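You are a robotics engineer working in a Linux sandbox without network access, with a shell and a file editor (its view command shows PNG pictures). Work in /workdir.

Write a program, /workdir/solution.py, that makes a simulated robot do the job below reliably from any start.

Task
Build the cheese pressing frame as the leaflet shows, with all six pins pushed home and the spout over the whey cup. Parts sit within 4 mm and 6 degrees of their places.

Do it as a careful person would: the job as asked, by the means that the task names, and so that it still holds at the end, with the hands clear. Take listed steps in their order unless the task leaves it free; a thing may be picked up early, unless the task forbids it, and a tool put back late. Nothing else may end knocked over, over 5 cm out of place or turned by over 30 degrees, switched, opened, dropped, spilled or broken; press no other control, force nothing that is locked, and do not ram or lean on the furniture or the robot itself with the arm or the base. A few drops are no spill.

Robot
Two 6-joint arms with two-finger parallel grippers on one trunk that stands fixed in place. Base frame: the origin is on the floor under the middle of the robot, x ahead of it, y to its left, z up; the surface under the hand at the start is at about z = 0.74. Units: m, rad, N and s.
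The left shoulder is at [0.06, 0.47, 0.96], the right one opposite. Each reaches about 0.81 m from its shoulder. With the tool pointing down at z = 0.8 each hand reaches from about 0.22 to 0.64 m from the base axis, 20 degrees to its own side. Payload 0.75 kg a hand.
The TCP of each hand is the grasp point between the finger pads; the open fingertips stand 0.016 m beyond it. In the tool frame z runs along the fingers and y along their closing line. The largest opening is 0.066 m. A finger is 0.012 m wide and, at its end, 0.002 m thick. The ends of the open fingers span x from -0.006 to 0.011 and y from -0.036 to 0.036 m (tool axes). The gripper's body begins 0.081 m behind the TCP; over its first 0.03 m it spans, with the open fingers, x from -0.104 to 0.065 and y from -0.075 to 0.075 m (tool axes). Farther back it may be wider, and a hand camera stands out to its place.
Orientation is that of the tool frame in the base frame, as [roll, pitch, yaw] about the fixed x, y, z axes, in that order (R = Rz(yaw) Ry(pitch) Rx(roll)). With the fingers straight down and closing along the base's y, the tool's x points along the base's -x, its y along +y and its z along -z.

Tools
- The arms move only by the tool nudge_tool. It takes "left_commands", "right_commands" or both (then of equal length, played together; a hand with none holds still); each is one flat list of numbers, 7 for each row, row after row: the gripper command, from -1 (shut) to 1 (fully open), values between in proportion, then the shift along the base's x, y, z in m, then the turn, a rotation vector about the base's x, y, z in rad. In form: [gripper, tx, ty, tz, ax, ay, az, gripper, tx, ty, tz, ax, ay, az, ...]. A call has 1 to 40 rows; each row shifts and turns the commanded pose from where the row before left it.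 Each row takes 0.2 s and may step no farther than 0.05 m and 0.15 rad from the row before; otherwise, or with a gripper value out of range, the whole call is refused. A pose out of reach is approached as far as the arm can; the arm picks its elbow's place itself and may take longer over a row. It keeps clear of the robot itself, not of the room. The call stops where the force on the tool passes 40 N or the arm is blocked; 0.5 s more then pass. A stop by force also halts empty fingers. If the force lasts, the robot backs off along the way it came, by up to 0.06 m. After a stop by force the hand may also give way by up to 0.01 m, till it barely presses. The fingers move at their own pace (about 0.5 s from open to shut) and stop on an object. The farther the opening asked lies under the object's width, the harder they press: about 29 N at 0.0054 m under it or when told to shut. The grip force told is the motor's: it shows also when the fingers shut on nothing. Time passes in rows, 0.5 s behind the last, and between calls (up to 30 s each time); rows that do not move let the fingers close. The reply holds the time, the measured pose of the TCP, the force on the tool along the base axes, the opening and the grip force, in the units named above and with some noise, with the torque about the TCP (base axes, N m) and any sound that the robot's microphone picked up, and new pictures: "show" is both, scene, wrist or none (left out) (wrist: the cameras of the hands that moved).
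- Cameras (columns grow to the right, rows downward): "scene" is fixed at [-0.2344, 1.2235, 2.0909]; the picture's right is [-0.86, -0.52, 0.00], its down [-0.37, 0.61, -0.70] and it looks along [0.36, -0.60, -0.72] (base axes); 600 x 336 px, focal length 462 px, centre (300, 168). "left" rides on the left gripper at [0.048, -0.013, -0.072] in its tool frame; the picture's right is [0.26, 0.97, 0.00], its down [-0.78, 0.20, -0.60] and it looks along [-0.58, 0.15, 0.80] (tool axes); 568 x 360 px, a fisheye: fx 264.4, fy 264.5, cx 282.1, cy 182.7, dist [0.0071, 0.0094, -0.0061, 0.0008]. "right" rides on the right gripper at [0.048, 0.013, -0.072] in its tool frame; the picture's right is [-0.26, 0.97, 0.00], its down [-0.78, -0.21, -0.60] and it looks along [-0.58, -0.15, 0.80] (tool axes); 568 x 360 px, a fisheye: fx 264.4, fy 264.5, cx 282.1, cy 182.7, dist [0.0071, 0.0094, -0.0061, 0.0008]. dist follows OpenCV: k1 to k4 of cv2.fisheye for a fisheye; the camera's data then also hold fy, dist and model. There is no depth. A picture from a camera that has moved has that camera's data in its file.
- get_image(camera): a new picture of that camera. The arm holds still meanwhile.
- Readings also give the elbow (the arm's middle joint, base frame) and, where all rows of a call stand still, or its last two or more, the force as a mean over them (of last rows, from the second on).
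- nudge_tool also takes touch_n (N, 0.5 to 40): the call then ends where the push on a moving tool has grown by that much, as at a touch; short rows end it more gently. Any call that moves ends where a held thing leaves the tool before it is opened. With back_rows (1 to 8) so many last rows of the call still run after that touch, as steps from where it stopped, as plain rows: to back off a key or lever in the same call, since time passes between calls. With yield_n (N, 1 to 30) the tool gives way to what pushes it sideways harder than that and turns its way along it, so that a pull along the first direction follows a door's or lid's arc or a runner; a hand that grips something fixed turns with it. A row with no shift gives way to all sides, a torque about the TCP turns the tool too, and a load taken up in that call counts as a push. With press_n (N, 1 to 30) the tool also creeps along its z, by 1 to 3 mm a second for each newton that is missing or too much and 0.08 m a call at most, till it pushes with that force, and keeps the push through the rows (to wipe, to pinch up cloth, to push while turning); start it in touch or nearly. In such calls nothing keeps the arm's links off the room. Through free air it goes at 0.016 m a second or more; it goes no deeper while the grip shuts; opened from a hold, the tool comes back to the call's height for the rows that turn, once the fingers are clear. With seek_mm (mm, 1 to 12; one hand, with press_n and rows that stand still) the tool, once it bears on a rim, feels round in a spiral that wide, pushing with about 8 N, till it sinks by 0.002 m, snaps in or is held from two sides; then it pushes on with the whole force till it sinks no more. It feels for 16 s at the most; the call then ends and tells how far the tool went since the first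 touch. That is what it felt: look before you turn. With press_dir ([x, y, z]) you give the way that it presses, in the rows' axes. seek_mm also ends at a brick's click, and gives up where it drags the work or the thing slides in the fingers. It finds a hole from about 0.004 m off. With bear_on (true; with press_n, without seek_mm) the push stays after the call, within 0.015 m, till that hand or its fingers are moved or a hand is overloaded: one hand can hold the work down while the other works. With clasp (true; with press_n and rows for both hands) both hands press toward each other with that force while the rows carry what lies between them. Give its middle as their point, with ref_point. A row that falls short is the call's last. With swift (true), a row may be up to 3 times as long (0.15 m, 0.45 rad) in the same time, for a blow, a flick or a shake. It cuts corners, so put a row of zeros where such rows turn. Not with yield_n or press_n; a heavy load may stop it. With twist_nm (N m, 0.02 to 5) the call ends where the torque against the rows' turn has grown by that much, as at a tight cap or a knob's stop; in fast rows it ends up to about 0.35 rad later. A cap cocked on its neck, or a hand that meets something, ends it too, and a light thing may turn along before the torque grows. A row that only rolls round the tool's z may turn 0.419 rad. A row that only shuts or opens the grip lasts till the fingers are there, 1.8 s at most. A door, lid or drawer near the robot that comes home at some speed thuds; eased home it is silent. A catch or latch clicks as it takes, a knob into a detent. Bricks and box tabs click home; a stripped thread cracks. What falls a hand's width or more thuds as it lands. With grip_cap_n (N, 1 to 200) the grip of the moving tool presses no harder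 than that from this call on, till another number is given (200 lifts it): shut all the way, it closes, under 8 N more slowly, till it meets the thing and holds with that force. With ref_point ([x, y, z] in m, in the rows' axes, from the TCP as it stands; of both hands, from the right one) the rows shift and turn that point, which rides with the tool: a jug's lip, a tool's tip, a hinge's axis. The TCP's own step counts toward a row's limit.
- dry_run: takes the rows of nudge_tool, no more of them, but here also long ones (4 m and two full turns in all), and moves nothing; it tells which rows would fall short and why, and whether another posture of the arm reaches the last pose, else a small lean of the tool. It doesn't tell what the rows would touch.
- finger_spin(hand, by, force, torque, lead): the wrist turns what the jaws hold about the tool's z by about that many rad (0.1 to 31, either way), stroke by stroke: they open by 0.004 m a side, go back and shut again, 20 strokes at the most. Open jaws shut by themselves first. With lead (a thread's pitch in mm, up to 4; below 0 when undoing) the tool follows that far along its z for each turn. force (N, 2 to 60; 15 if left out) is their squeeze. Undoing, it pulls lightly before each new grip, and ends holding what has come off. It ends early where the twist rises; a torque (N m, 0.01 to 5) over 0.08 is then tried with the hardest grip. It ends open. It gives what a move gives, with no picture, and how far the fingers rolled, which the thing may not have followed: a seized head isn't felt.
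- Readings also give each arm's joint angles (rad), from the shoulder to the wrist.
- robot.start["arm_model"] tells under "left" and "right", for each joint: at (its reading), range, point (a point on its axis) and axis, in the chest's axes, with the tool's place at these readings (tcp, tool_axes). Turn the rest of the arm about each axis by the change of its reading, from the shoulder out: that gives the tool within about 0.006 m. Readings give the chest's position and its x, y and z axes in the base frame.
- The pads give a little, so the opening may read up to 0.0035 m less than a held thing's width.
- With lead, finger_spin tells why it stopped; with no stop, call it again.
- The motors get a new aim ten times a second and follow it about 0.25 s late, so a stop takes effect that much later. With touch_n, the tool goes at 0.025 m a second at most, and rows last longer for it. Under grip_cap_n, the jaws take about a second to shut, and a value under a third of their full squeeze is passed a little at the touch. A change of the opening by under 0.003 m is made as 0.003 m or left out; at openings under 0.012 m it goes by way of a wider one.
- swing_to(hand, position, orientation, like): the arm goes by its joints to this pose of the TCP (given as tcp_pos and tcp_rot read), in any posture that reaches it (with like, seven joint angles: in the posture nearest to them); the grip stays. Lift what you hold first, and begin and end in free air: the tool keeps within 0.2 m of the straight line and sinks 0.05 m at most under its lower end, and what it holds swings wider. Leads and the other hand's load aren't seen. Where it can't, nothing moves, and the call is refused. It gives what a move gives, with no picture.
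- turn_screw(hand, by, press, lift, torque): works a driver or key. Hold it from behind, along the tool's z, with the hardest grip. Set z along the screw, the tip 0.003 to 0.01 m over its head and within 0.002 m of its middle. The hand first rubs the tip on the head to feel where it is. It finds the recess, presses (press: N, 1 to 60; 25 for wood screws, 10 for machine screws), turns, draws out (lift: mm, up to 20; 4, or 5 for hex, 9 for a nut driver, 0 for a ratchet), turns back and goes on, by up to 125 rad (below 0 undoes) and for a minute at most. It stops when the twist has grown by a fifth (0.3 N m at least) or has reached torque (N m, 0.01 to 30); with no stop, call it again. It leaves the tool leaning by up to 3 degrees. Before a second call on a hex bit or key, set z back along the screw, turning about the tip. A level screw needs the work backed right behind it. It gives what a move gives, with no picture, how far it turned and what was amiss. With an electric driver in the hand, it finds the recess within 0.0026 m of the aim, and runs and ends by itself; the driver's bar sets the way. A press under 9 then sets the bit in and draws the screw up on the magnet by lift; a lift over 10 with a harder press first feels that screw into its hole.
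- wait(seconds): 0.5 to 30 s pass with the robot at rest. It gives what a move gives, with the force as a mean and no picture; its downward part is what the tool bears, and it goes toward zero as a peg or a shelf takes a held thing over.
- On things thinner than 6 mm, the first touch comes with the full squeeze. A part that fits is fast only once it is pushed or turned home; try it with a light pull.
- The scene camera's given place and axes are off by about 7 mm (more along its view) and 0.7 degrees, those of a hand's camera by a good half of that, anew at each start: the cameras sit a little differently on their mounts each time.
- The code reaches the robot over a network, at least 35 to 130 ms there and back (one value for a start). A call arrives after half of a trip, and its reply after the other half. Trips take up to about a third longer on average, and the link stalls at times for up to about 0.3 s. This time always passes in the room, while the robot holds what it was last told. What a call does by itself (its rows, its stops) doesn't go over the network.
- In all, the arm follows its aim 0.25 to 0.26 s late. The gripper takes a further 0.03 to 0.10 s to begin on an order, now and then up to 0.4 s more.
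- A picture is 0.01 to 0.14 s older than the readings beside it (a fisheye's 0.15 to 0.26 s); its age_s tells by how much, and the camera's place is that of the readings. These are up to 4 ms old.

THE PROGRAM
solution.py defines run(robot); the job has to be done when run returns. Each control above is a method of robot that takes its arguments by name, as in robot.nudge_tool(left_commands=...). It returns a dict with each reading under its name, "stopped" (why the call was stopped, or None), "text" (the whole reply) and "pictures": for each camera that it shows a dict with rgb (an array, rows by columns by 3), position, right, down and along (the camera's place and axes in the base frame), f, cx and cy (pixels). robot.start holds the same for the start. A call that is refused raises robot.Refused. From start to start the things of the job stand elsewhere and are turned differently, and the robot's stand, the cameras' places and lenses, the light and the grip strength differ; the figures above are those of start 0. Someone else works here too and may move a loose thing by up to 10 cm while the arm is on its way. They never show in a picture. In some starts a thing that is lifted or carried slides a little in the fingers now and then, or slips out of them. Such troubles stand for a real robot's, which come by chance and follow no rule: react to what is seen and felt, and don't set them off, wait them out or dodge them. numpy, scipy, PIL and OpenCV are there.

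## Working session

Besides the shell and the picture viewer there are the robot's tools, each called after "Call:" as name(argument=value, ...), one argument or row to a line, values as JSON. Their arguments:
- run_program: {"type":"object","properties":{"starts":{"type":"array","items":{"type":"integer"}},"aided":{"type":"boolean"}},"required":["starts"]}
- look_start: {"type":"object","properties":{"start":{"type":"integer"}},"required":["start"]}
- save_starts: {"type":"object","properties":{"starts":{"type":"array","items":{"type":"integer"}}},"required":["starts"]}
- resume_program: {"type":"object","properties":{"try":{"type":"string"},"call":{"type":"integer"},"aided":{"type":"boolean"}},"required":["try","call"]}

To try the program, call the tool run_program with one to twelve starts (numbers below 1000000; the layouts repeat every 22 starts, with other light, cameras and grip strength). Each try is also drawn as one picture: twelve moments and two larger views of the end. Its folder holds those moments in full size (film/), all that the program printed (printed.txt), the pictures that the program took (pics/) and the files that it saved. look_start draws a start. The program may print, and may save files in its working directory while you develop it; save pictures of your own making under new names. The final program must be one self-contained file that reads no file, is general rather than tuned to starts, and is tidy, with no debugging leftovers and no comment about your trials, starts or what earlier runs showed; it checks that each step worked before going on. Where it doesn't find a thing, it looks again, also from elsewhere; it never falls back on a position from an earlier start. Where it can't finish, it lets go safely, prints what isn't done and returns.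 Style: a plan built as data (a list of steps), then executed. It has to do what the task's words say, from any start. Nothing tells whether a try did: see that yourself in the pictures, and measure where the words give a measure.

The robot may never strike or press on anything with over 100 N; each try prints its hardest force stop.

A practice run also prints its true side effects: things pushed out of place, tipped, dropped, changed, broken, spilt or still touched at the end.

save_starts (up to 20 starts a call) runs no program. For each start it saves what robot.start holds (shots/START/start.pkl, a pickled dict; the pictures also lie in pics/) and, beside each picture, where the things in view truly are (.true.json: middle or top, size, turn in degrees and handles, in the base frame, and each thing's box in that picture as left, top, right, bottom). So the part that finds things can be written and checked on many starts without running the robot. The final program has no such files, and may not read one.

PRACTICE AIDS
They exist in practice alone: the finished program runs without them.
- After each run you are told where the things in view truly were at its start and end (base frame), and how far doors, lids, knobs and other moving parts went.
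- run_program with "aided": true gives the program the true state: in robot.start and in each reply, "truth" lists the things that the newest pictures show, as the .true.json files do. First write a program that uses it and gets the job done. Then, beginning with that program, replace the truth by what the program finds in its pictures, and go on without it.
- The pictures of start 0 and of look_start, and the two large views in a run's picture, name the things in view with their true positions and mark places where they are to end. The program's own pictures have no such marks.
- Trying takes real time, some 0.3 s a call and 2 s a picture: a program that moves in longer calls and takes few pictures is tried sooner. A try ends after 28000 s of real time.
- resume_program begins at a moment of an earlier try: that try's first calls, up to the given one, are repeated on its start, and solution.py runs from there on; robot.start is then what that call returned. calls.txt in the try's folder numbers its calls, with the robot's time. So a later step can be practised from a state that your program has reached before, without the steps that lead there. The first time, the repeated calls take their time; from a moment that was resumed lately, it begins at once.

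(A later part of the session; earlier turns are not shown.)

```bash
cd /workdir && cat src/n_workshop.py
```

```text
# ---------------------------------------------------------------- looking round

class Hopeless(Exception):
    """The job cannot be finished."""


class Lookout:
    """Takes pictures and keeps the belief up with them."""

    BASE_GUESSES = [(0.42, 0.1), (0.42, -0.03), (0.42, 0.22), (0.54, 0.1), (0.33, 0.1), (0.5, -0.15), (0.5, 0.3)]
    SWEEP = {"left": [(0.6, 0.17), (0.64, 0.42), (0.48, 0.56), (0.3, 0.52), (0.4, 0.34), (0.27, 0.17)],
             "right": [(0.58, -0.1), (0.66, -0.33), (0.52, -0.48), (0.3, -0.46), (0.42, -0.27), (0.28, -0.13)]}

    def __init__(self, robot):
        self.robot, self.belief = robot, Belief(robot.start)
        self.hands = {side: Hand(robot, self.belief, side) for side in SIDES}

    def use(self, side):
        """This hand, with the other one out of its way unless that holds something."""
        if not self.belief.held(other_side(side)):
            self.hands[other_side(side)].park()
        return self.hands[side]

    def look(self, side, lax=False, slacks=None):
        """Takes a picture, and returns for each known thing whether it showed (None if it was out of sight)."""
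        belief, limb = self.belief, self.belief.limbs[side]
        shot = Shot(belief, side, self.robot.get_image(camera=side)["pictures"][side])
        if limb.anchors < 3 and limb.gap > 0.9 * MAX_GAP:
            shot.calibrate()
        if limb.anchors < 2:
            bases = belief.of_kind("base")
            shot.discover(["base"], 0.5)
            limb.anchors += bool(shot.track(bases[0]) if bases else belief.of_kind("base"))
            if limb.anchors < 2:
                return {}
        limb.anchors += 1
        seen = shot.track_all(slacks or {})
        for thing, shown in seen.items():
            if shown is False and not (thing.fitted or thing.holder or thing.kind in FIXED) and shot.well_placed(thing.pose, thing.shape):
                thing.lost = True
        shot.map_table()
        shot.discover(KINDS, *((0.58, 0.7) if lax else ()))
        belief.lay_pins()
        return seen

    def inspect(self, side, target, distance, lowest=60, tried=None, **options):
        """Looks at a point, from a new direction if eyes that were tried are listed. Returns None if it cannot."""
        hand = self.use(side)
        for joints in viewpoints(self.belief, side, target, distance, lowest, tried or ()):
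            try:
                hand.travel(joints)
            except Setback:
                continue
            if hand.opening < MAX_GAP and not self.belief.held(side):
                hand.jaws(MAX_GAP)
            if tried is not None:
                tried.append(self.belief.camera(side)[:3, 3])
            return self.look(side, **options)
        return None

    def nearer(self, point):
        """The side whose arm is free and nearer to a point."""
        return min(SIDES, key=lambda side: np.linalg.norm(self.belief.limbs[side].chain.shoulder - point) + bool(self.belief.held(side)))

    def survey(self):
        """Ties each arm to the base plate, and sweeps the table with it."""
        belief = self.belief
        for side in SIDES:
            tried = []
            for guess in self.BASE_GUESSES:
                bases = belief.of_kind("base")
                self.inspect(side, carry(bases[0].pose, [-0.02, 0, 0.02]) if bases else np.array([*guess, TABLE]), 0.36, 65, tried)
                if belief.limbs[side].anchors >= 2:
                    break
            else:
                raise Hopeless("the base plate is not to be seen")
            for place in self.SWEEP[side]:
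                self.inspect(side, np.array([*place, TABLE]), 0.34, 68)
        belief.table.mark_edge()
        self.follow_hints()
        for kind in KINDS:
            self.find(kind)

    def follow_hints(self, lax=False):
        """Looks closer at what earlier pictures seemed to show of the missing things."""
        belief, tried = self.belief, []
        for _ in range(10):
            belief.hints = [hint for hint in belief.hints if belief.missing(hint.kind.name) and not belief.occupied(hint.kind.name, hint.pose)]
            if not belief.hints:
                return
            hint = max(belief.hints, key=lambda hint: hint.merit)
            belief.hints.remove(hint)
            centre, radius = carry(hint.pose, hint.kind.shape.ball[0]), hint.kind.shape.ball[1]
            self.inspect(self.nearer(centre), centre, 0.2 + radius, 65, tried, lax=lax)

    def find(self, kind):
        """Searches for the missing things of a kind: round where they were, then all over the table. Tells if it has all."""
        belief, tried = self.belief, []
        places = [thing.pose[:2, 3] + shift for shift in ((0, 0), (0.07, 0), (-0.07, 0), (0, 0.08), (0, -0.08))
                  for thing in belief.things if thing.kind == kind and thing.lost]
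        places += [place + belief.rng.uniform(-0.06, 0.06, 2) for _ in range(2) for side in SIDES for place in self.SWEEP[side]]
        for count, place in enumerate(places):
            if not belief.missing(kind):
                break
            target = np.array([*place, TABLE])
            self.inspect(self.nearer(target), target, 0.3, 68, tried, lax=count > 12)
            self.follow_hints(count > 12)
        return not belief.missing(kind)


# ---------------------------------------------------------------- handling parts

class Workshop(Lookout):
    """The skills that take a part, set it down and fit it."""

    SQUEEZE = {"cup": 14}

    def __init__(self, robot):
        super().__init__(robot)
        self.parts = {}

    def seat(self, step, height=0.0, anchor=None):
        poses = {name: self.belief.pose(thing) for name, thing in self.parts.items()}
        return seat_of(step, poses, tuple(self.parts.values()), height, anchor)

    def sight(self, side, thing):
        """Looks at a loose thing, which has to be about where it was thought to be."""
        before = thing.pose
        self.belief.loosen(thing, spread([0.7 * MM, 0.7 * MM, 0.2 * MM], [0.2 * DEG, 0.2 * DEG, 1 * DEG]))
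        shown = self.look(side).get(thing)
        moved = np.linalg.norm(carry(thing.pose, thing.shape.sections) - carry(before, thing.shape.sections), axis=1).max()
        if shown is False or moved > 8 * MM:
            thing.lost = shown is False and (thing.lost or moved < 2 * MM)
            raise Setback(f"the {thing.kind} is not where it was")
        return shown

    def holding(self, thing):
        gap = self.belief.limbs[thing.holder].gap
        return max(thing.grip.width - 4.5 * MM, 1 * MM) < gap < thing.grip.width + (7 if thing.grip.makeshift else 3) * MM

    def check_grip(self, thing):
        if not self.holding(thing):
            raise Setback(f"the jaws stand at {self.belief.limbs[thing.holder].gap / MM:.1f} mm on the {thing.kind}")

    def take(self, thing, pick, lift=True):
        belief, hand, grip = self.belief, self.use(pick.side), pick.grip

        def grasp():
            return thing.pose @ pick.symmetry @ grip.tool

        hand.travel_to(backed(grasp(), BACK_OFF))
        roomy = Scene(belief, hand.side).room(hand.limb.joints + hand.limb.offsets, MAX_GAP)[1] > 3 * MM
        if roomy and hand.opening < MAX_GAP:
            hand.jaws(MAX_GAP)
        shown = self.sight(hand.side, thing)
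        hand.jaws(pick.gap)
        hand.glide(backed(grasp(), 22 * MM))
        if not (self.sight(hand.side, thing) or shown):
            thing.lost = True
            raise Setback(f"the {thing.kind} does not show")
        hand.glide(backed(grasp(), 12 * MM))
        for back in (5 * MM, 0):
            goal = backed(grasp(), back)
            hand.steer(goal, carry(goal, grip.pad), goal[:3, 2])
        hand.jaws(0.0, grip_cap_n=self.SQUEEZE.get(thing.kind, 200))
        hand.jaws(0.0)
        thing.pose = thing.pose @ pick.symmetry
        belief.attach(thing, hand.side, grip)
        self.check_grip(thing)
        if lift:
            hand.glide(shifted(hand.limb.tool(), STAND_OFF * EZ))
            self.check_grip(thing)
        self.watch(thing)

    def watch(self, thing, slip=1.0):
        """Looks how a part sits in the fingers now."""
        tool = self.belief.limbs[thing.holder].tool()
        back = leverage(carry(tool, thing.grip.pad), self.belief.pose(thing)[:3, 3])
        sliding = back @ spread(np.array([1, 0.15, 1]) * MM, np.array([0.3, 2, 0.3]) * DEG, tool[:3, :3]) @ back.T
        self.belief.loosen(thing, slip ** 2 * sliding)
        return self.look(thing.holder, slacks={thing: 36 * sliding}).get(thing)

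    def tool_for(self, thing, pose):
        return pose @ inverse(thing.pose)

    def bring(self, thing, berth):
        """Carries a held part to where it stands off from a berth."""
        hand = self.use(thing.holder)
        grip = replace(thing.grip, tool=inverse(thing.pose))
        hold = holds(Scene(self.belief, hand.side, alone=True), thing.kind, berth, [grip], False).get(grip)
        if hold is None:
            raise Setback(f"the {thing.kind} cannot be placed as it is held")
        thing.pose = thing.pose @ inverse(hold.symmetry)
        hand.travel_to(self.tool_for(thing, shifted(berth.pose, (berth.depth + STAND_OFF) * berth.way)))
        self.check_grip(thing)
        self.watch(thing, 2.0)

    def let_go(self, thing, cov):
        hand = self.hands[thing.holder]
        self.belief.detach(thing, cov)
        hand.jaws(opening_for(thing.grip.width))
        hand.glide(backed(hand.limb.tool(), BACK_OFF))
        return hand

    def put(self, thing, spot):
        """Sets a held part down on the table."""
        hand = self.hands[thing.holder]
        self.bring(thing, spot)
        hand.glide(self.tool_for(thing, shifted(spot.pose, 7 * MM * EZ)))
        pose = self.belief.pose(thing)
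        lowest = carry(pose, thing.shape.skeleton)[:, 2].min()
        hand.push(shifted(hand.limb.tool(), (TABLE - lowest) * EZ), -0.7 * EZ)
        hand.relax()
        self.let_go(thing, KINDS[thing.kind].doubt(2 * MM) + spread(1 * MM, 1 * DEG))
        self.look(hand.side)

    def height(self, thing, step):
        """How far a part stands out from its seat."""
        seat, tips = self.seat(step), np.array([mouth.tip for mouth in step.mouths]) * MM
        return ((carry(self.belief.pose(thing), tips) - carry(seat.pose, tips)) @ seat.way).mean()

    def line_up(self, thing, step, mouth, height, aside=np.zeros(3)):
        """The tool's pose that holds a part in line with a mouth at a height, and where its tip is then."""
        pose = shifted(self.seat(step, height, mouth).pose, aside)
        return self.tool_for(thing, pose), carry(pose, np.array(mouth.tip) * MM)

    def slide(self, thing, step, mouth, goal, most, aside=np.zeros(3)):
        """Pushes a part along its way to a height, as hard as that takes, up to the most. Returns the height reached."""
        hand, way, pin = self.hands[thing.holder], self.seat(step).way, thing.kind == "pin"
        height, force, easy = self.height(thing, step), 0.4, True
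        for _ in range(30):
            stage = height - (3 if not easy else 8 if pin else 16) * MM
            if stage < goal + 2 * MM:
                stage, force = goal, max(force, min(most, 4 if pin else 1.5) * (goal < 0))
            hand.push(self.line_up(thing, step, mouth, stage, aside)[0], -force * way)
            before, height = height, self.height(thing, step)
            stuck, easy = height > before - 1 * MM, height < stage + 2.5 * MM
            if stage == goal and easy or stuck and force >= most:
                break
            force = np.clip(1.6 * force + 1 if stuck else force + (height - stage) / hand.give(way), 0.4, most)
        return height

    def enter(self, thing, step, mouth):
        """Lines a part up with a mouth and starts it in. Where it meets the rim, it tries a little to each side."""
        hand, depth, way = self.hands[thing.holder], mouth.depth * MM, self.seat(step).way
        over, inside, (first, second) = depth + 3 * MM, max(depth - 8 * MM, -1 * MM), across(way)
        aside_by = (1.6 if thing.kind == "pin" else 0.9) * MM
        for attempt, aside in enumerate(np.array([0 * way, 0 * way, first, -first, second, -second]) * aside_by):
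            ready = self.line_up(thing, step, mouth, over, aside)[0]
            run_up = hand.run_up(ready, 12 * MM * way) if mouth is step.mouths[0] else 10 * MM * way
            hand.glide(shifted(ready, run_up), 4 * MM)
            self.watch(thing, 1.0 if attempt else 0.5)
            hand.close_in(*self.line_up(thing, step, mouth, over, aside), way, (0.45, 0.55, 1), (0.9 if thing.kind == "pin" else 0.65) * MM)
            height = self.slide(thing, step, mouth, inside, 4 if thing.kind == "pin" else 2.5, aside)
            if height > (depth + inside) / 2 and attempt and depth > 10 * MM and way[2] > 0.9:
                hand.relax()
                hand.seek(-way, 8)
                height = self.height(thing, step)
            if height < (depth + inside) / 2:
                return
            hand.relax()
        raise Setback(f"the {thing.kind} does not go in")

    def engaged(self, thing, step):
        """Whether a part is well inside its outer mouth."""
        height, mouth = self.height(thing, step), step.mouths[0]
        tip = np.array(mouth.tip) * MM
        aside = carry(self.belief.pose(thing), tip) - carry(self.seat(step, height).pose, tip)
        return -8 * MM < height < (mouth.depth - 6) * MM and mouth.depth > 10 and np.linalg.norm(aside) < 5 * MM

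    def fit(self, thing, step):
        belief, hand = self.belief, self.hands[thing.holder]
        if not self.engaged(thing, step):
            self.bring(thing, self.seat(step))
        for mouth, following in zip(step.mouths, step.mouths[1:] + (None,)):
            if self.height(thing, step) > mouth.depth * MM - 3 * MM:
                self.enter(thing, step, mouth)
            goal = (following.depth + 20) * MM if following else -1 * MM
            if self.height(thing, step) > goal + 2.5 * MM:
                self.slide(thing, step, mouth, goal, 11 if thing.kind == "pin" else 7)
        hand.relax()
        height = max(self.height(thing, step), 0) * (thing.kind == "pin")
        self.let_go(thing, np.zeros((6, 6)))
        for part in self.parts.values():
            if part.kind != "base":
                belief.loosen(part, spread([0.3 * MM, 0.3 * MM, 0.1 * MM], 0.5 * DEG))
        thing.fitted = True
        if not self.review(hand, thing, step, height):
            thing.fitted = False
            raise Setback(f"the {thing.kind} is not in its place")
        self.parts[step.name] = thing

    def flaw(self, thing, step):
        """How far a part is from its seat, as a share of what will do."""
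        seat, centre = self.seat(step).pose, thing.shape.ball[0]
        axis = 0 if thing.kind == "pin" else 2
        angle = turn_of(thing.pose[:3, :3] @ seat[:3, :3].T)
        if len(GRIPS[thing.kind][1]) > 2:
            angle = np.cross(angle, seat[:3, axis])
        return max(np.linalg.norm(carry(thing.pose, centre) - carry(seat, centre)) / (3 * MM), np.linalg.norm(angle) / (3.5 * DEG))

    def review(self, hand, thing, step, height=0.0):
        """Looks at a part that should now be in its seat, or stand out from it by about a height. Tells if it is seated."""
        seat, tried = self.seat(step, height), []
        axes, centre = np.column_stack([*across(seat.way), seat.way]), carry(seat.pose, thing.shape.ball[0])
        self.belief.tie(thing, self.parts[step.mouths[0].mate], seat.pose, spread(np.array([0.6, 0.6, 2]) * MM, 1.5 * DEG, axes))
        slacks = {thing: spread(np.array([2, 2, 8]) * MM, 4 * DEG, axes)}
        shown = self.look(hand.side, slacks=slacks).get(thing)
        for _ in range(2):
            if not shown or 1 < self.flaw(thing, step) < 2:
                shown = (self.inspect(hand.side, centre, 0.17 + thing.shape.ball[1], 35, tried, slacks=slacks) or {}).get(thing) or shown
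        thing.lost = shown is False
        return not thing.lost and self.flaw(thing, step) < 1

    def next_move(self, step):
        belief, seat = self.belief, self.seat(step)
        loose = [thing for thing in belief.of_kind(step.kind) if not thing.fitted]
        planners = ([Planner(belief, thing) for thing in loose if thing.holder]
                    or [Planner(belief, thing, berth=replace(seat, pose=thing.pose, depth=0)) for thing in loose if self.engaged(thing, step)]
                    or [Planner(belief, thing) for thing in loose])
        fittings = planners[0].fittings(seat)
        move = min((planner.direct(fittings) for planner in planners), key=lambda move: move.cost)
        if move.cost > RELAY_COST + 0.8 and not planners[0].berth.mates:
            planner = min(planners, key=lambda planner: planner.ease())
            move = min(move, planner.relay(fittings), key=lambda move: move.cost)
        if move.pick is None:
            raise Hopeless(f"there is no way to bring the {step.kind}")
        return move

    def advance(self, step):
        belief = self.belief
        if not any(map(belief.held, SIDES)):
            for kind in {thing.kind for thing in belief.things if thing.lost} | {step.kind}:
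                self.find(kind)
        if all(thing.fitted for thing in belief.of_kind(step.kind)):
            raise Hopeless(f"the {step.kind} is not to be found")
        move = self.next_move(step)
        if not move.thing.holder:
            self.take(move.thing, move.pick, not self.engaged(move.thing, step))
        if move.spot:
            self.put(move.thing, move.spot)
        else:
            self.fit(move.thing, step)

    def recover(self):
        """Takes stock of what the hands hold."""
        for side, hand in self.hands.items():
            thing = self.belief.held(side)
            if thing:
                hand.jaws(0.0)
                if not self.holding(thing):
                    self.belief.detach(thing, spread(0.05, 1.0))
                    thing.lost = True

    def do(self, step):
        for _ in range(10):
            try:
                self.advance(step)
            except Setback as setback:
                print(f"{step.name}: {setback}")
                self.recover()
            if step.name in self.parts:
                return
        raise Hopeless(f"the {step.name} could not be fitted")

    def prepare(self):
        self.survey()
        self.parts["base"] = self.belief.of_kind("base")[0]


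def run(robot):
    shop = Workshop(robot)
    shop.prepare()
    for step in PLAN:
        shop.do(step)
```

```bash
cd /workdir && cat src/k_planner.py src/l_motion.py
```

```text
# ---------------------------------------------------------------- choosing arms, grips, spots and viewpoints

@dataclass
class Berth:
    """Where a part is taken or left: its pose there, the way out, how far that runs in its mates, and the mates."""
    pose: np.ndarray
    way: np.ndarray = field(default_factory=EZ.copy)
    depth: float = 0.0
    mates: tuple = ()


@dataclass
class Hold:
    """How an arm serves a berth: the grip, the symmetry that the part is turned by, and the opening of the jaws."""
    cost: float
    side: str
    grip: Grip
    symmetry: np.ndarray
    gap: float


@dataclass
class Move:
    """The next move of a part: the hold that picks it up, and the spot for it if it cannot go straight to its seat."""
    cost: float
    thing: Thing
    pick: Hold
    spot: Berth = None


BACK_OFF = 60 * MM      # the open hand comes and goes this far along its fingers
STAND_OFF = 25 * MM     # a part is brought this near to its mates by a free route
RELAY_COST = 1.6
EYE = np.array([48, 0, -72]) * MM   # the camera, in the tool's frame


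@functools.cache
def usable_grips(kind):
    """The grips in which the part stays clear of the palm. Those that hide its leading end or its spout from the camera cost more."""
    palm, grips = hand_skin()[0][~hand_skin()[1].any(1)], []
    for grip in GRIPS[kind][0]:
        if SHAPES[kind].distance(carry(grip.tool, palm)).min() > 5 * MM:
            end = carry(inverse(grip.tool), {"pin": (0.04, 0, 0), "dish": (-0.08, 0, 0.028)}.get(kind, (0, 0, 0)))
            hidden = end[0] > EYE[0] and kind not in ("lever", "guide bar") or kind == "dish" and abs(end[1]) < 0.05
            grips.append(replace(grip, cost=grip.cost + 0.5 * hidden))
    return grips


def stations(tools, berth):
    """Tool poses on the way of the open hand to the part, and on the way of the part out of the berth."""
    backs, outs = np.array([0, 0.2, 0.5, 1]) * BACK_OFF, np.linspace(0, berth.depth + STAND_OFF, 4)[1:]
    poses = np.repeat(tools[:, None], len(backs) + len(outs), 1)
    poses[:, :len(backs), :3, 3] -= backs[:, None] * tools[:, None, :3, 2]
    poses[:, len(backs):, :3, 3] += outs[:, None] * berth.way
    return poses, len(backs)


def strains(limb, tools):
    joints = limb.chain.solve(tools).reshape(tools.shape[:-2] + (6,))
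    return limb.chain.strain(joints - limb.offsets), joints


def right_way_up(kind, pose):
    """The symmetries that leave a part, as it lies, with that side up for which its grips are made."""
    ups = (pose @ GRIPS[kind][1])[:, 2, :3] @ (-EY if KINDS[kind].resting[2, 1] else EZ)
    return GRIPS[kind][1][ups > ups.max() - 0.02]


def opening_for(width, spare=8 * MM):
    return np.clip(width + spare, 13 * MM, MAX_GAP)


def holds(scene, kind, berth, grips, taking):
    """The best hold for each of these grips that can serve the berth."""
    if not grips:
        return {}
    symmetries = GRIPS[kind][1] if berth.mates else right_way_up(kind, berth.pose)
    in_part = np.array([grip.tool for grip in grips])
    which, turned = (grid.ravel() for grid in np.indices((len(grips), len(symmetries))))
    poses, opened = stations(berth.pose @ symmetries[turned] @ in_part[which], berth)
    strain, joints = strains(scene.limb, poses)
    cost = strain.max(1)
    if kind == "pin" and not berth.mates:
        cost += 2 * np.abs((berth.pose @ symmetries[turned])[:, 2, 1])
    keep = np.flatnonzero(cost < 2.5)
    if not len(keep):
        return {}
    which, turned, joints, cost = which[keep], turned[keep], joints[keep], cost[keep]
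    widths = np.array([grips[k].width for k in which])

    def crowding(rows, gaps):
        table, rest = (room.reshape(rows.shape[:2]).min(1) for room in scene.room(rows.reshape(-1, 6), np.repeat(gaps, rows.shape[1])))
        return np.where((table > -0.8 * MM) & (rest > -1.2 * MM), 1.2 * np.clip(1 - rest / (8 * MM), 0, 2) ** 2, np.inf)

    cost = cost + crowding(joints[:, opened:], widths) / 2
    best = {}
    for spare, extra in ((20 * MM, 0.0), (11 * MM, 0.3), (6 * MM, 0.9)) if taking else ((8 * MM, 0.0),):
        gaps = opening_for(widths, spare)
        total = cost + crowding(joints[:, :opened], gaps) + extra
        for k in np.flatnonzero(np.isfinite(total)):
            grip = grips[which[k]]
            if grip not in best or total[k] < best[grip].cost:
                best[grip] = Hold(total[k], scene.side, grip, symmetries[turned[k]], gaps[k])
    return best


def free_spots(belief, thing, count):
    """Random poses in which the part would lie on the bare table clear of all others, and the room round each."""
    table, kind = belief.table, KINDS[thing.kind]
    free = table.top()
    for body in table.fixtures + [Body(other.shape, other.pose) for other in belief.things
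                                  if other is not thing and not other.lost and not other.holder]:
        rows, columns = table.cells(carry(body.pose, body.shape.skeleton))
        cv2.fillConvexPoly(free, cv2.convexHull(np.column_stack([columns, rows]).astype(np.int32)), 0)
    room = cv2.distanceTransform(free, cv2.DIST_L2, 5) * table.CELL
    cells = table.grid[(room > 20 * MM) & (table.grid[..., 0] < 0.7)]
    poses = np.tile(np.eye(4), (count, 1, 1))
    poses[:, :3, :3], poses[:, :3, 3] = rz(belief.rng.uniform(-np.pi, np.pi, count)), cells[belief.rng.integers(len(cells), size=count)]
    poses = poses @ kind.resting
    room = room[table.cells(part_skin(kind.name)[:60] @ poses[:, :3, :3].transpose(0, 2, 1) + poses[:, None, :3, 3])].min(1)
    return poses[room > 11 * MM], room[room > 11 * MM]


def reach_costs(belief, kind, poses, others):
    """For each pose on the table a lower bound on the cost of serving it, with the holds at the move's other end."""
    best = np.full(len(poses), np.inf)
    for side, other in others.items():
        grips = sorted(other, key=lambda grip: grip.cost + other[grip].cost)[:40]
        if grips:
            limb = belief.limbs[side]
            near = np.flatnonzero(np.linalg.norm((poses[:, :3, 3] - limb.chain.shoulder)[:, :2], axis=1) < 0.72)
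            in_part = right_way_up(kind, poses[0])[::1 + (kind not in ("pin", "guide bar")), None] @ np.array([grip.tool for grip in grips])
            costs = strains(limb, poses[near, None, None] @ in_part)[0] + [grip.cost + other[grip].cost for grip in grips]
            best[near] = np.minimum(best[near], costs.min((1, 2), initial=np.inf))
    return best


def cheapest(first, second):
    """The cost of the best pair of holds with the same arm and grip, and the first of that pair."""
    pairs = [(grip.cost + hold.cost + second[side][grip].cost, hold)
             for side in first for grip, hold in first[side].items() if grip in second.get(side, ())]
    return min(pairs, key=lambda pair: pair[0], default=(np.inf, None))


class Planner:
    """Works out moves for one part, with some things thought away if asked."""

    def __init__(self, belief, thing, without=(), sides=SIDES, ghosts=(), berth=None):
        self.belief, self.thing, self.kind, self.berth = belief, thing, thing.kind, berth or Berth(thing.pose)
        self.scenes = {side: Scene(belief, side, (thing, *without), True, ghosts) for side in sides}

    def serve(self, berth, taking, among=None):
        return {side: holds(scene, self.kind, berth, list(among.get(side, ())) if among else usable_grips(self.kind), taking)
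                for side, scene in self.scenes.items()}

    def picks(self):
        if self.thing.holder:
            grip = replace(self.thing.grip, tool=inverse(self.thing.pose), cost=0.0)
            return {self.thing.holder: {grip: Hold(0.0, self.thing.holder, grip, np.eye(4), grip.width)}}
        return self.serve(self.berth, True)

    def ease(self):
        """The cost of the easiest pick."""
        return min((grip.cost + hold.cost for picks in self.picks.values() for grip, hold in picks.items()), default=np.inf)

    def fittings(self, seat):
        grips = {side: usable_grips(self.kind) + list(self.picks.get(side, ())) * bool(self.thing.holder) for side in SIDES}
        return self.serve(seat, False, {side: [grip for grip in grips[side] if not grip.makeshift] for side in SIDES})

    def direct(self, fittings):
        cost, pick = cheapest(self.picks, fittings)
        return Move(cost, self.thing, pick)

    def relay(self, fittings=None, dislike=lambda places: 0):
        """The best move to a spot on the table, from which the part can then be fitted (if fittings are given)."""
        poses, room = free_spots(self.belief, self.thing, 12000)
        best = Move(np.inf, self.thing, None)
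        within = np.ones(len(poses), bool)
        for served in filter(None, (self.picks, fittings)):
            shoulders = np.reshape([self.belief.limbs[side].chain.shoulder[:2] for side in served if served[side]], (-1, 2))
            within &= (np.linalg.norm(poses[:, None, :2, 3] - shoulders, axis=2) < 0.7).any(1)
        poses, room = poses[within][:900], room[within][:900]
        if not len(poses):
            return best
        plain = RELAY_COST + 0.6 * np.clip(1 - room / (45 * MM), 0, 1) ** 2 + dislike(poses[:, :3, 3])
        bounds = plain + reach_costs(self.belief, self.kind, poses, self.picks)
        if fittings:
            bounds += reach_costs(self.belief, self.kind, poses, fittings)
        for tried, k in enumerate(np.argsort(bounds)[:40]):
            if bounds[k] + 0.03 * tried >= best.cost:
                break
            spot = Berth(poses[k])
            cost, pick = cheapest(self.picks, self.serve(spot, False, self.picks))
            if fittings and np.isfinite(cost):
                cost += cheapest(self.serve(spot, True, fittings), fittings)[0]
            if cost + plain[k] < best.cost:
                best = Move(cost + plain[k], self.thing, pick, spot)
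        return best


def viewpoints(belief, side, target, distance, lowest=60, tried=()):
    """Joint angles, best first, from which the camera sees a point clear of the fingers, from at least so many degrees up."""
    limb, scene = belief.limbs[side], Scene(belief, side)
    sight = unit(limb.mount[:3, :3] @ [0, -0.36, 1])
    yaw, pitch, roll, far = (grid.ravel() for grid in np.meshgrid(
        np.arange(-180, 180, 15) * DEG, np.arange(-70, 51, 10) * DEG, np.array([-20, 0, 20]) * DEG, [0.85, 1, 1.2]))
    tools = np.tile(np.eye(4), (len(yaw), 1, 1))
    tools[:, :3, :3] = rz(yaw) @ ry(pitch) @ rx(roll) @ DOWN
    rays = tools[:, :3, :3] @ sight
    eyes = target - rays * distance * far[:, None]
    tools[:, :3, 3] = eyes - tools[:, :3, :3] @ limb.mount[:3, 3]
    strain, joints = strains(limb, tools)
    cost = (strain + 0.2 * np.linalg.norm(joints - limb.joints, axis=1) + 1.5 * np.abs(np.log(far)) + 0.5 * np.abs(roll)
            + 4 * np.maximum(lowest * DEG - np.arcsin(-rays[:, 2]), 0))
    for eye in tried:
        cost += 2 * np.exp(-np.linalg.norm(eyes - eye, axis=1) / (0.35 * distance))
    order = np.argsort(cost)[:200]
    order = order[np.isfinite(cost[order])]
    if not len(order):
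        return []
    held = belief.held(side)
    room = np.minimum(*scene.room(joints[order], MAX_GAP, held and (held.kind, held.pose)))
    cost = np.where(room > 15 * MM, cost[order], np.inf)
    for body in list(scene.things.values()) + scene.fixtures + scene.other:
        into = inverse(body.pose)
        if body.shape.distance(carry(into, [target]))[0] > 12 * MM:
            cost += 2 * body.shape.hides(carry(into, target), carry(into, eyes[order]), 4 * MM)
    return [joints[order[k]] for k in np.argsort(cost)[:4] if np.isfinite(cost[k])]


# ---------------------------------------------------------------- moving a hand

class Setback(Exception):
    """Something has not gone as planned. The belief tells where things stand, and the step is planned anew."""


class Hand:
    """Moves one arm to true poses. A joint stands still while its aim is within a band round it, which the rows make up for."""

    STIFFNESS = np.array([50, 240, 220, 55, 40, 10])
    PLAY = np.array([2.6, 5.0, 7.8, 2.2, 3.2, 2.3]) * 1e-3
    PLAY_BY_REACH = np.array([0, 21, 3, 0, 0, 0]) * 1e-3
    SAG_BY_REACH = np.array([0, 37, 28, 46, 16, 0]) * 1e-3
    RUN_UP = np.array([5, 14, 12]) * 1e-3

    def __init__(self, robot, belief, side):
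        self.robot, self.belief, self.side, self.limb = robot, belief, side, belief.limbs[side]
        self.bias, self.play, self.ways, self.opening, self.parked = np.zeros(6), self.PLAY, np.zeros(6), MAX_GAP, False
        self.aim = self.band(self.limb.joints)[0]

    def band(self, joints):
        """The middle and the half width of the aims at which the joints stay where they are."""
        reach = self.limb.chain.jacobian(joints)[2]
        return joints + self.bias + self.SAG_BY_REACH * reach, self.play + self.PLAY_BY_REACH * np.abs(reach)

    def call(self, rows, **options):
        """Sends rows of steps, and takes in the readings."""
        order = 2 * self.opening / MAX_GAP - 1
        commands = [float(value) for row in rows for value in (order, *row)]
        reply = self.robot.nudge_tool(**{self.side + "_commands": commands}, **options)
        self.belief.read(reply)
        self.parked = False
        if reply["stopped"]:
            self.aim, self.bias = self.limb.joints.copy(), np.zeros(6)
        return reply

    def drive(self, rows, ways=None):
        """Runs rows to their end. Told which way each joint was driven through free air, it finds the bands anew."""
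        rows, start, before = rows + [np.zeros(6)], self.limb.joints, self.ways
        self.ways = np.zeros(6)
        for first in range(0, len(rows), 40):
            stopped = self.call(rows[first:first + 40])["stopped"]
            if stopped:
                raise Setback(f"the {self.side} arm was stopped: {stopped}")
        if ways is not None:
            middle, play = self.band(self.limb.joints)
            slack = self.aim - middle
            error, change = slack - np.where(ways == 0, np.clip(slack, -play, play), ways * play), self.limb.joints - start
            self.ways = np.where(ways * change > 1e-3, ways, 0)
            widening = 0.06 * (self.ways * before < 0) * (np.abs(change).max() < 0.1) * np.clip(error * ways, -self.PLAY, self.PLAY)
            self.bias, self.play = self.bias + error - widening * ways, self.play + widening

    def rows_to(self, aim):
        step = step_to(self.limb.chain.pose(self.aim), self.limb.chain.pose(aim))
        count = int(max(np.linalg.norm(step[:3]) / 0.048, np.linalg.norm(step[3:]) / 0.145)) + 1
        self.aim = aim
        return [step / count] * count

    def follow(self, path):
        """Runs through rows of joint readings."""
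        at, rows, ways = self.limb.joints, [], np.zeros(6)
        for joints in path:
            change = np.where(np.abs(joints - at) > 0.4e-3, joints - at, 0)
            at, ways = at + change, np.where(change == 0, ways, np.sign(change))
            middle, play = self.band(at)
            rows += self.rows_to(middle + ways * play)
        self.drive(rows, ways)

    def relax(self):
        """Stops pushing."""
        self.drive(self.rows_to(self.band(self.limb.joints)[0]))

    def travel(self, goal):
        """Goes to true joint angles by a free route."""
        limb = self.limb
        corners = Scene(self.belief, self.side).route(goal, limb.gap)
        if corners is None:
            raise Setback(f"the {self.side} arm has no free route")
        path = []
        for start, end in zip(corners, corners[1:]):
            span = np.linalg.norm((end - start) * (0.55, 0.55, 0.45, 0.2, 0.25, 0.2))
            shares = np.linspace(0, 1, int(span / 0.026) + 3)[1:, None]
            shares = 0.5 * shares + 0.25 * (1 - np.cos(np.pi * shares))
            path += [*(start + shares * (end - start)), end]
        self.follow(np.array(path) - limb.offsets)

    def travel_to(self, tool):
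        self.travel(self.limb.chain.solve(tool)[0])

    def glide(self, goal, stride=6 * MM):
        """Goes straight to a true pose."""
        limb, start = self.limb, self.limb.tool()
        step = step_to(start, goal)
        count = int(max(np.linalg.norm(step[:3]), 0.2 * np.linalg.norm(step[3:])) / stride) + 1
        path = limb.chain.solve(np.array([nudged(start, step * share) for share in np.arange(count + 1) / count]))
        path = limb.joints + path[1:] - path[0]
        if not np.isfinite(limb.chain.strain(path, 0.025)).all():
            raise Setback(f"the {self.side} arm cannot reach")
        self.follow([limb.joints + np.clip(path[0] - limb.joints, -0.5e-3, 0.5e-3), *path])

    def run_up(self, goal, natural):
        """A shift much like the natural one, from which each large joint has some way to go to the goal, and one way only."""
        chain = self.limb.chain
        start, end = chain.solve(np.array([shifted(goal, natural), goal]))
        leads = np.array(list(itertools.product(*[[lead] if abs(lead) > least else [least, -least]
                                                  for lead, least in zip(start - end, self.RUN_UP)], [0], [0], [0])))
        shifts = chain.links(end + leads)[2] - chain.links(end)[2]
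        return shifts[np.argmin(np.linalg.norm(shifts - natural, axis=1) - 0.9 * shifts @ unit(natural))]

    def steer(self, goal, point, way):
        """Brings a point of the hand to where it is at a goal pose, finely across the way. A plain shift does this best."""
        limb, tool = self.limb, self.limb.tool()
        tolerance = spread(np.array([0.3, 0.3, 0.9]) * MM, 2 * DEG, np.column_stack([*across(way), way]))
        scale = np.linalg.cholesky(np.linalg.inv(tolerance)).T @ leverage(tool[:3, 3], point)
        miss, effects = scale @ step_to(tool, goal), scale @ limb.chain.jacobian(limb.joints + limb.offsets)
        middle, play = self.band(limb.joints)
        rates, slack = np.linalg.inv(limb.chain.jacobian(self.aim))[:, :3], self.aim - middle
        shift = self.miss(goal, point)
        for wide in np.array([5, 2, 0.7, 0.25]) * MM:
            shifts = np.vstack([shift, self.belief.rng.normal(shift, wide, (400, 3))])
            slacks = slack + shifts @ rates.T
            kept = np.clip(slacks, -play, play)
            doubts = 0.12 * np.abs(kept - np.clip(slack, -play, play)) * np.linalg.norm(effects, axis=0)
            best = np.argmin(((miss - (slacks - kept) @ effects.T) ** 2 + doubts ** 2).sum(1))
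            shift, change = shifts[best], (slacks - kept)[best]
        self.aim = limb.chain.near(shifted(limb.chain.pose(self.aim), shift), self.aim)
        count = int(np.linalg.norm(shift) / (4.5 * MM)) + 1
        self.drive([np.append(shift / count, np.zeros(3))] * count, np.sign(change) * (np.abs(change) > 0.7e-3))

    def miss(self, goal, point):
        """The shift that a point of the hand still has to make."""
        return point - carry(self.limb.tool() @ inverse(goal), point)

    def close_in(self, goal, point, way, shares, tolerance):
        """Steers to a goal pose by shares of what is left, and on until it is met closely enough across the way."""
        for share in shares:
            rest = (share - 1) * self.miss(goal, point)
            self.steer(shifted(goal, rest), point + rest, way)
        for slack in (1, 1.15, 1.4, 1.8):
            miss = self.miss(goal, point)
            if np.linalg.norm(np.cross(miss, way)) < slack * tolerance and abs(miss @ way) < 2.5 * MM:
                return
            self.steer(goal, point, way)

    def push(self, goal, force):
        """Heads for a true pose in touch with something. Each joint is aimed beyond it by as much as the force will bend it."""
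        limb = self.limb
        start, end = limb.chain.solve(np.array([limb.tool(), goal]))
        middle, play = self.band(limb.joints + end - start)
        lean = force @ limb.chain.jacobian(end)[:3] / self.STIFFNESS
        self.drive([row / 2 for row in self.rows_to(middle + np.clip((end - start) / 1e-3, -1, 1) * play + lean) * 2])

    def give(self, way):
        """How far the hand yields along a direction for each newton."""
        return ((way @ self.limb.chain.jacobian(self.limb.joints)[:3]) ** 2 / self.STIFFNESS).sum()

    def seek(self, direction, force):
        """Feels round for an opening, and pushes into it."""
        reply = self.call([np.zeros(6)] * 3, press_n=force, seek_mm=4, press_dir=[float(value) for value in direction])
        if not reply["stopped"]:
            self.aim = self.limb.chain.near(shifted(self.limb.chain.pose(self.band(self.limb.joints)[0]), direction * force * MM), self.aim)

    def jaws(self, opening, **options):
        self.opening = opening
        self.call([np.zeros(6)] * 3, **options)

    def park(self):
        if not self.parked:
            self.travel_to(frame([0.28, -0.5 * self.limb.chain.sign, 1.02], DOWN))
            self.parked = True
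```

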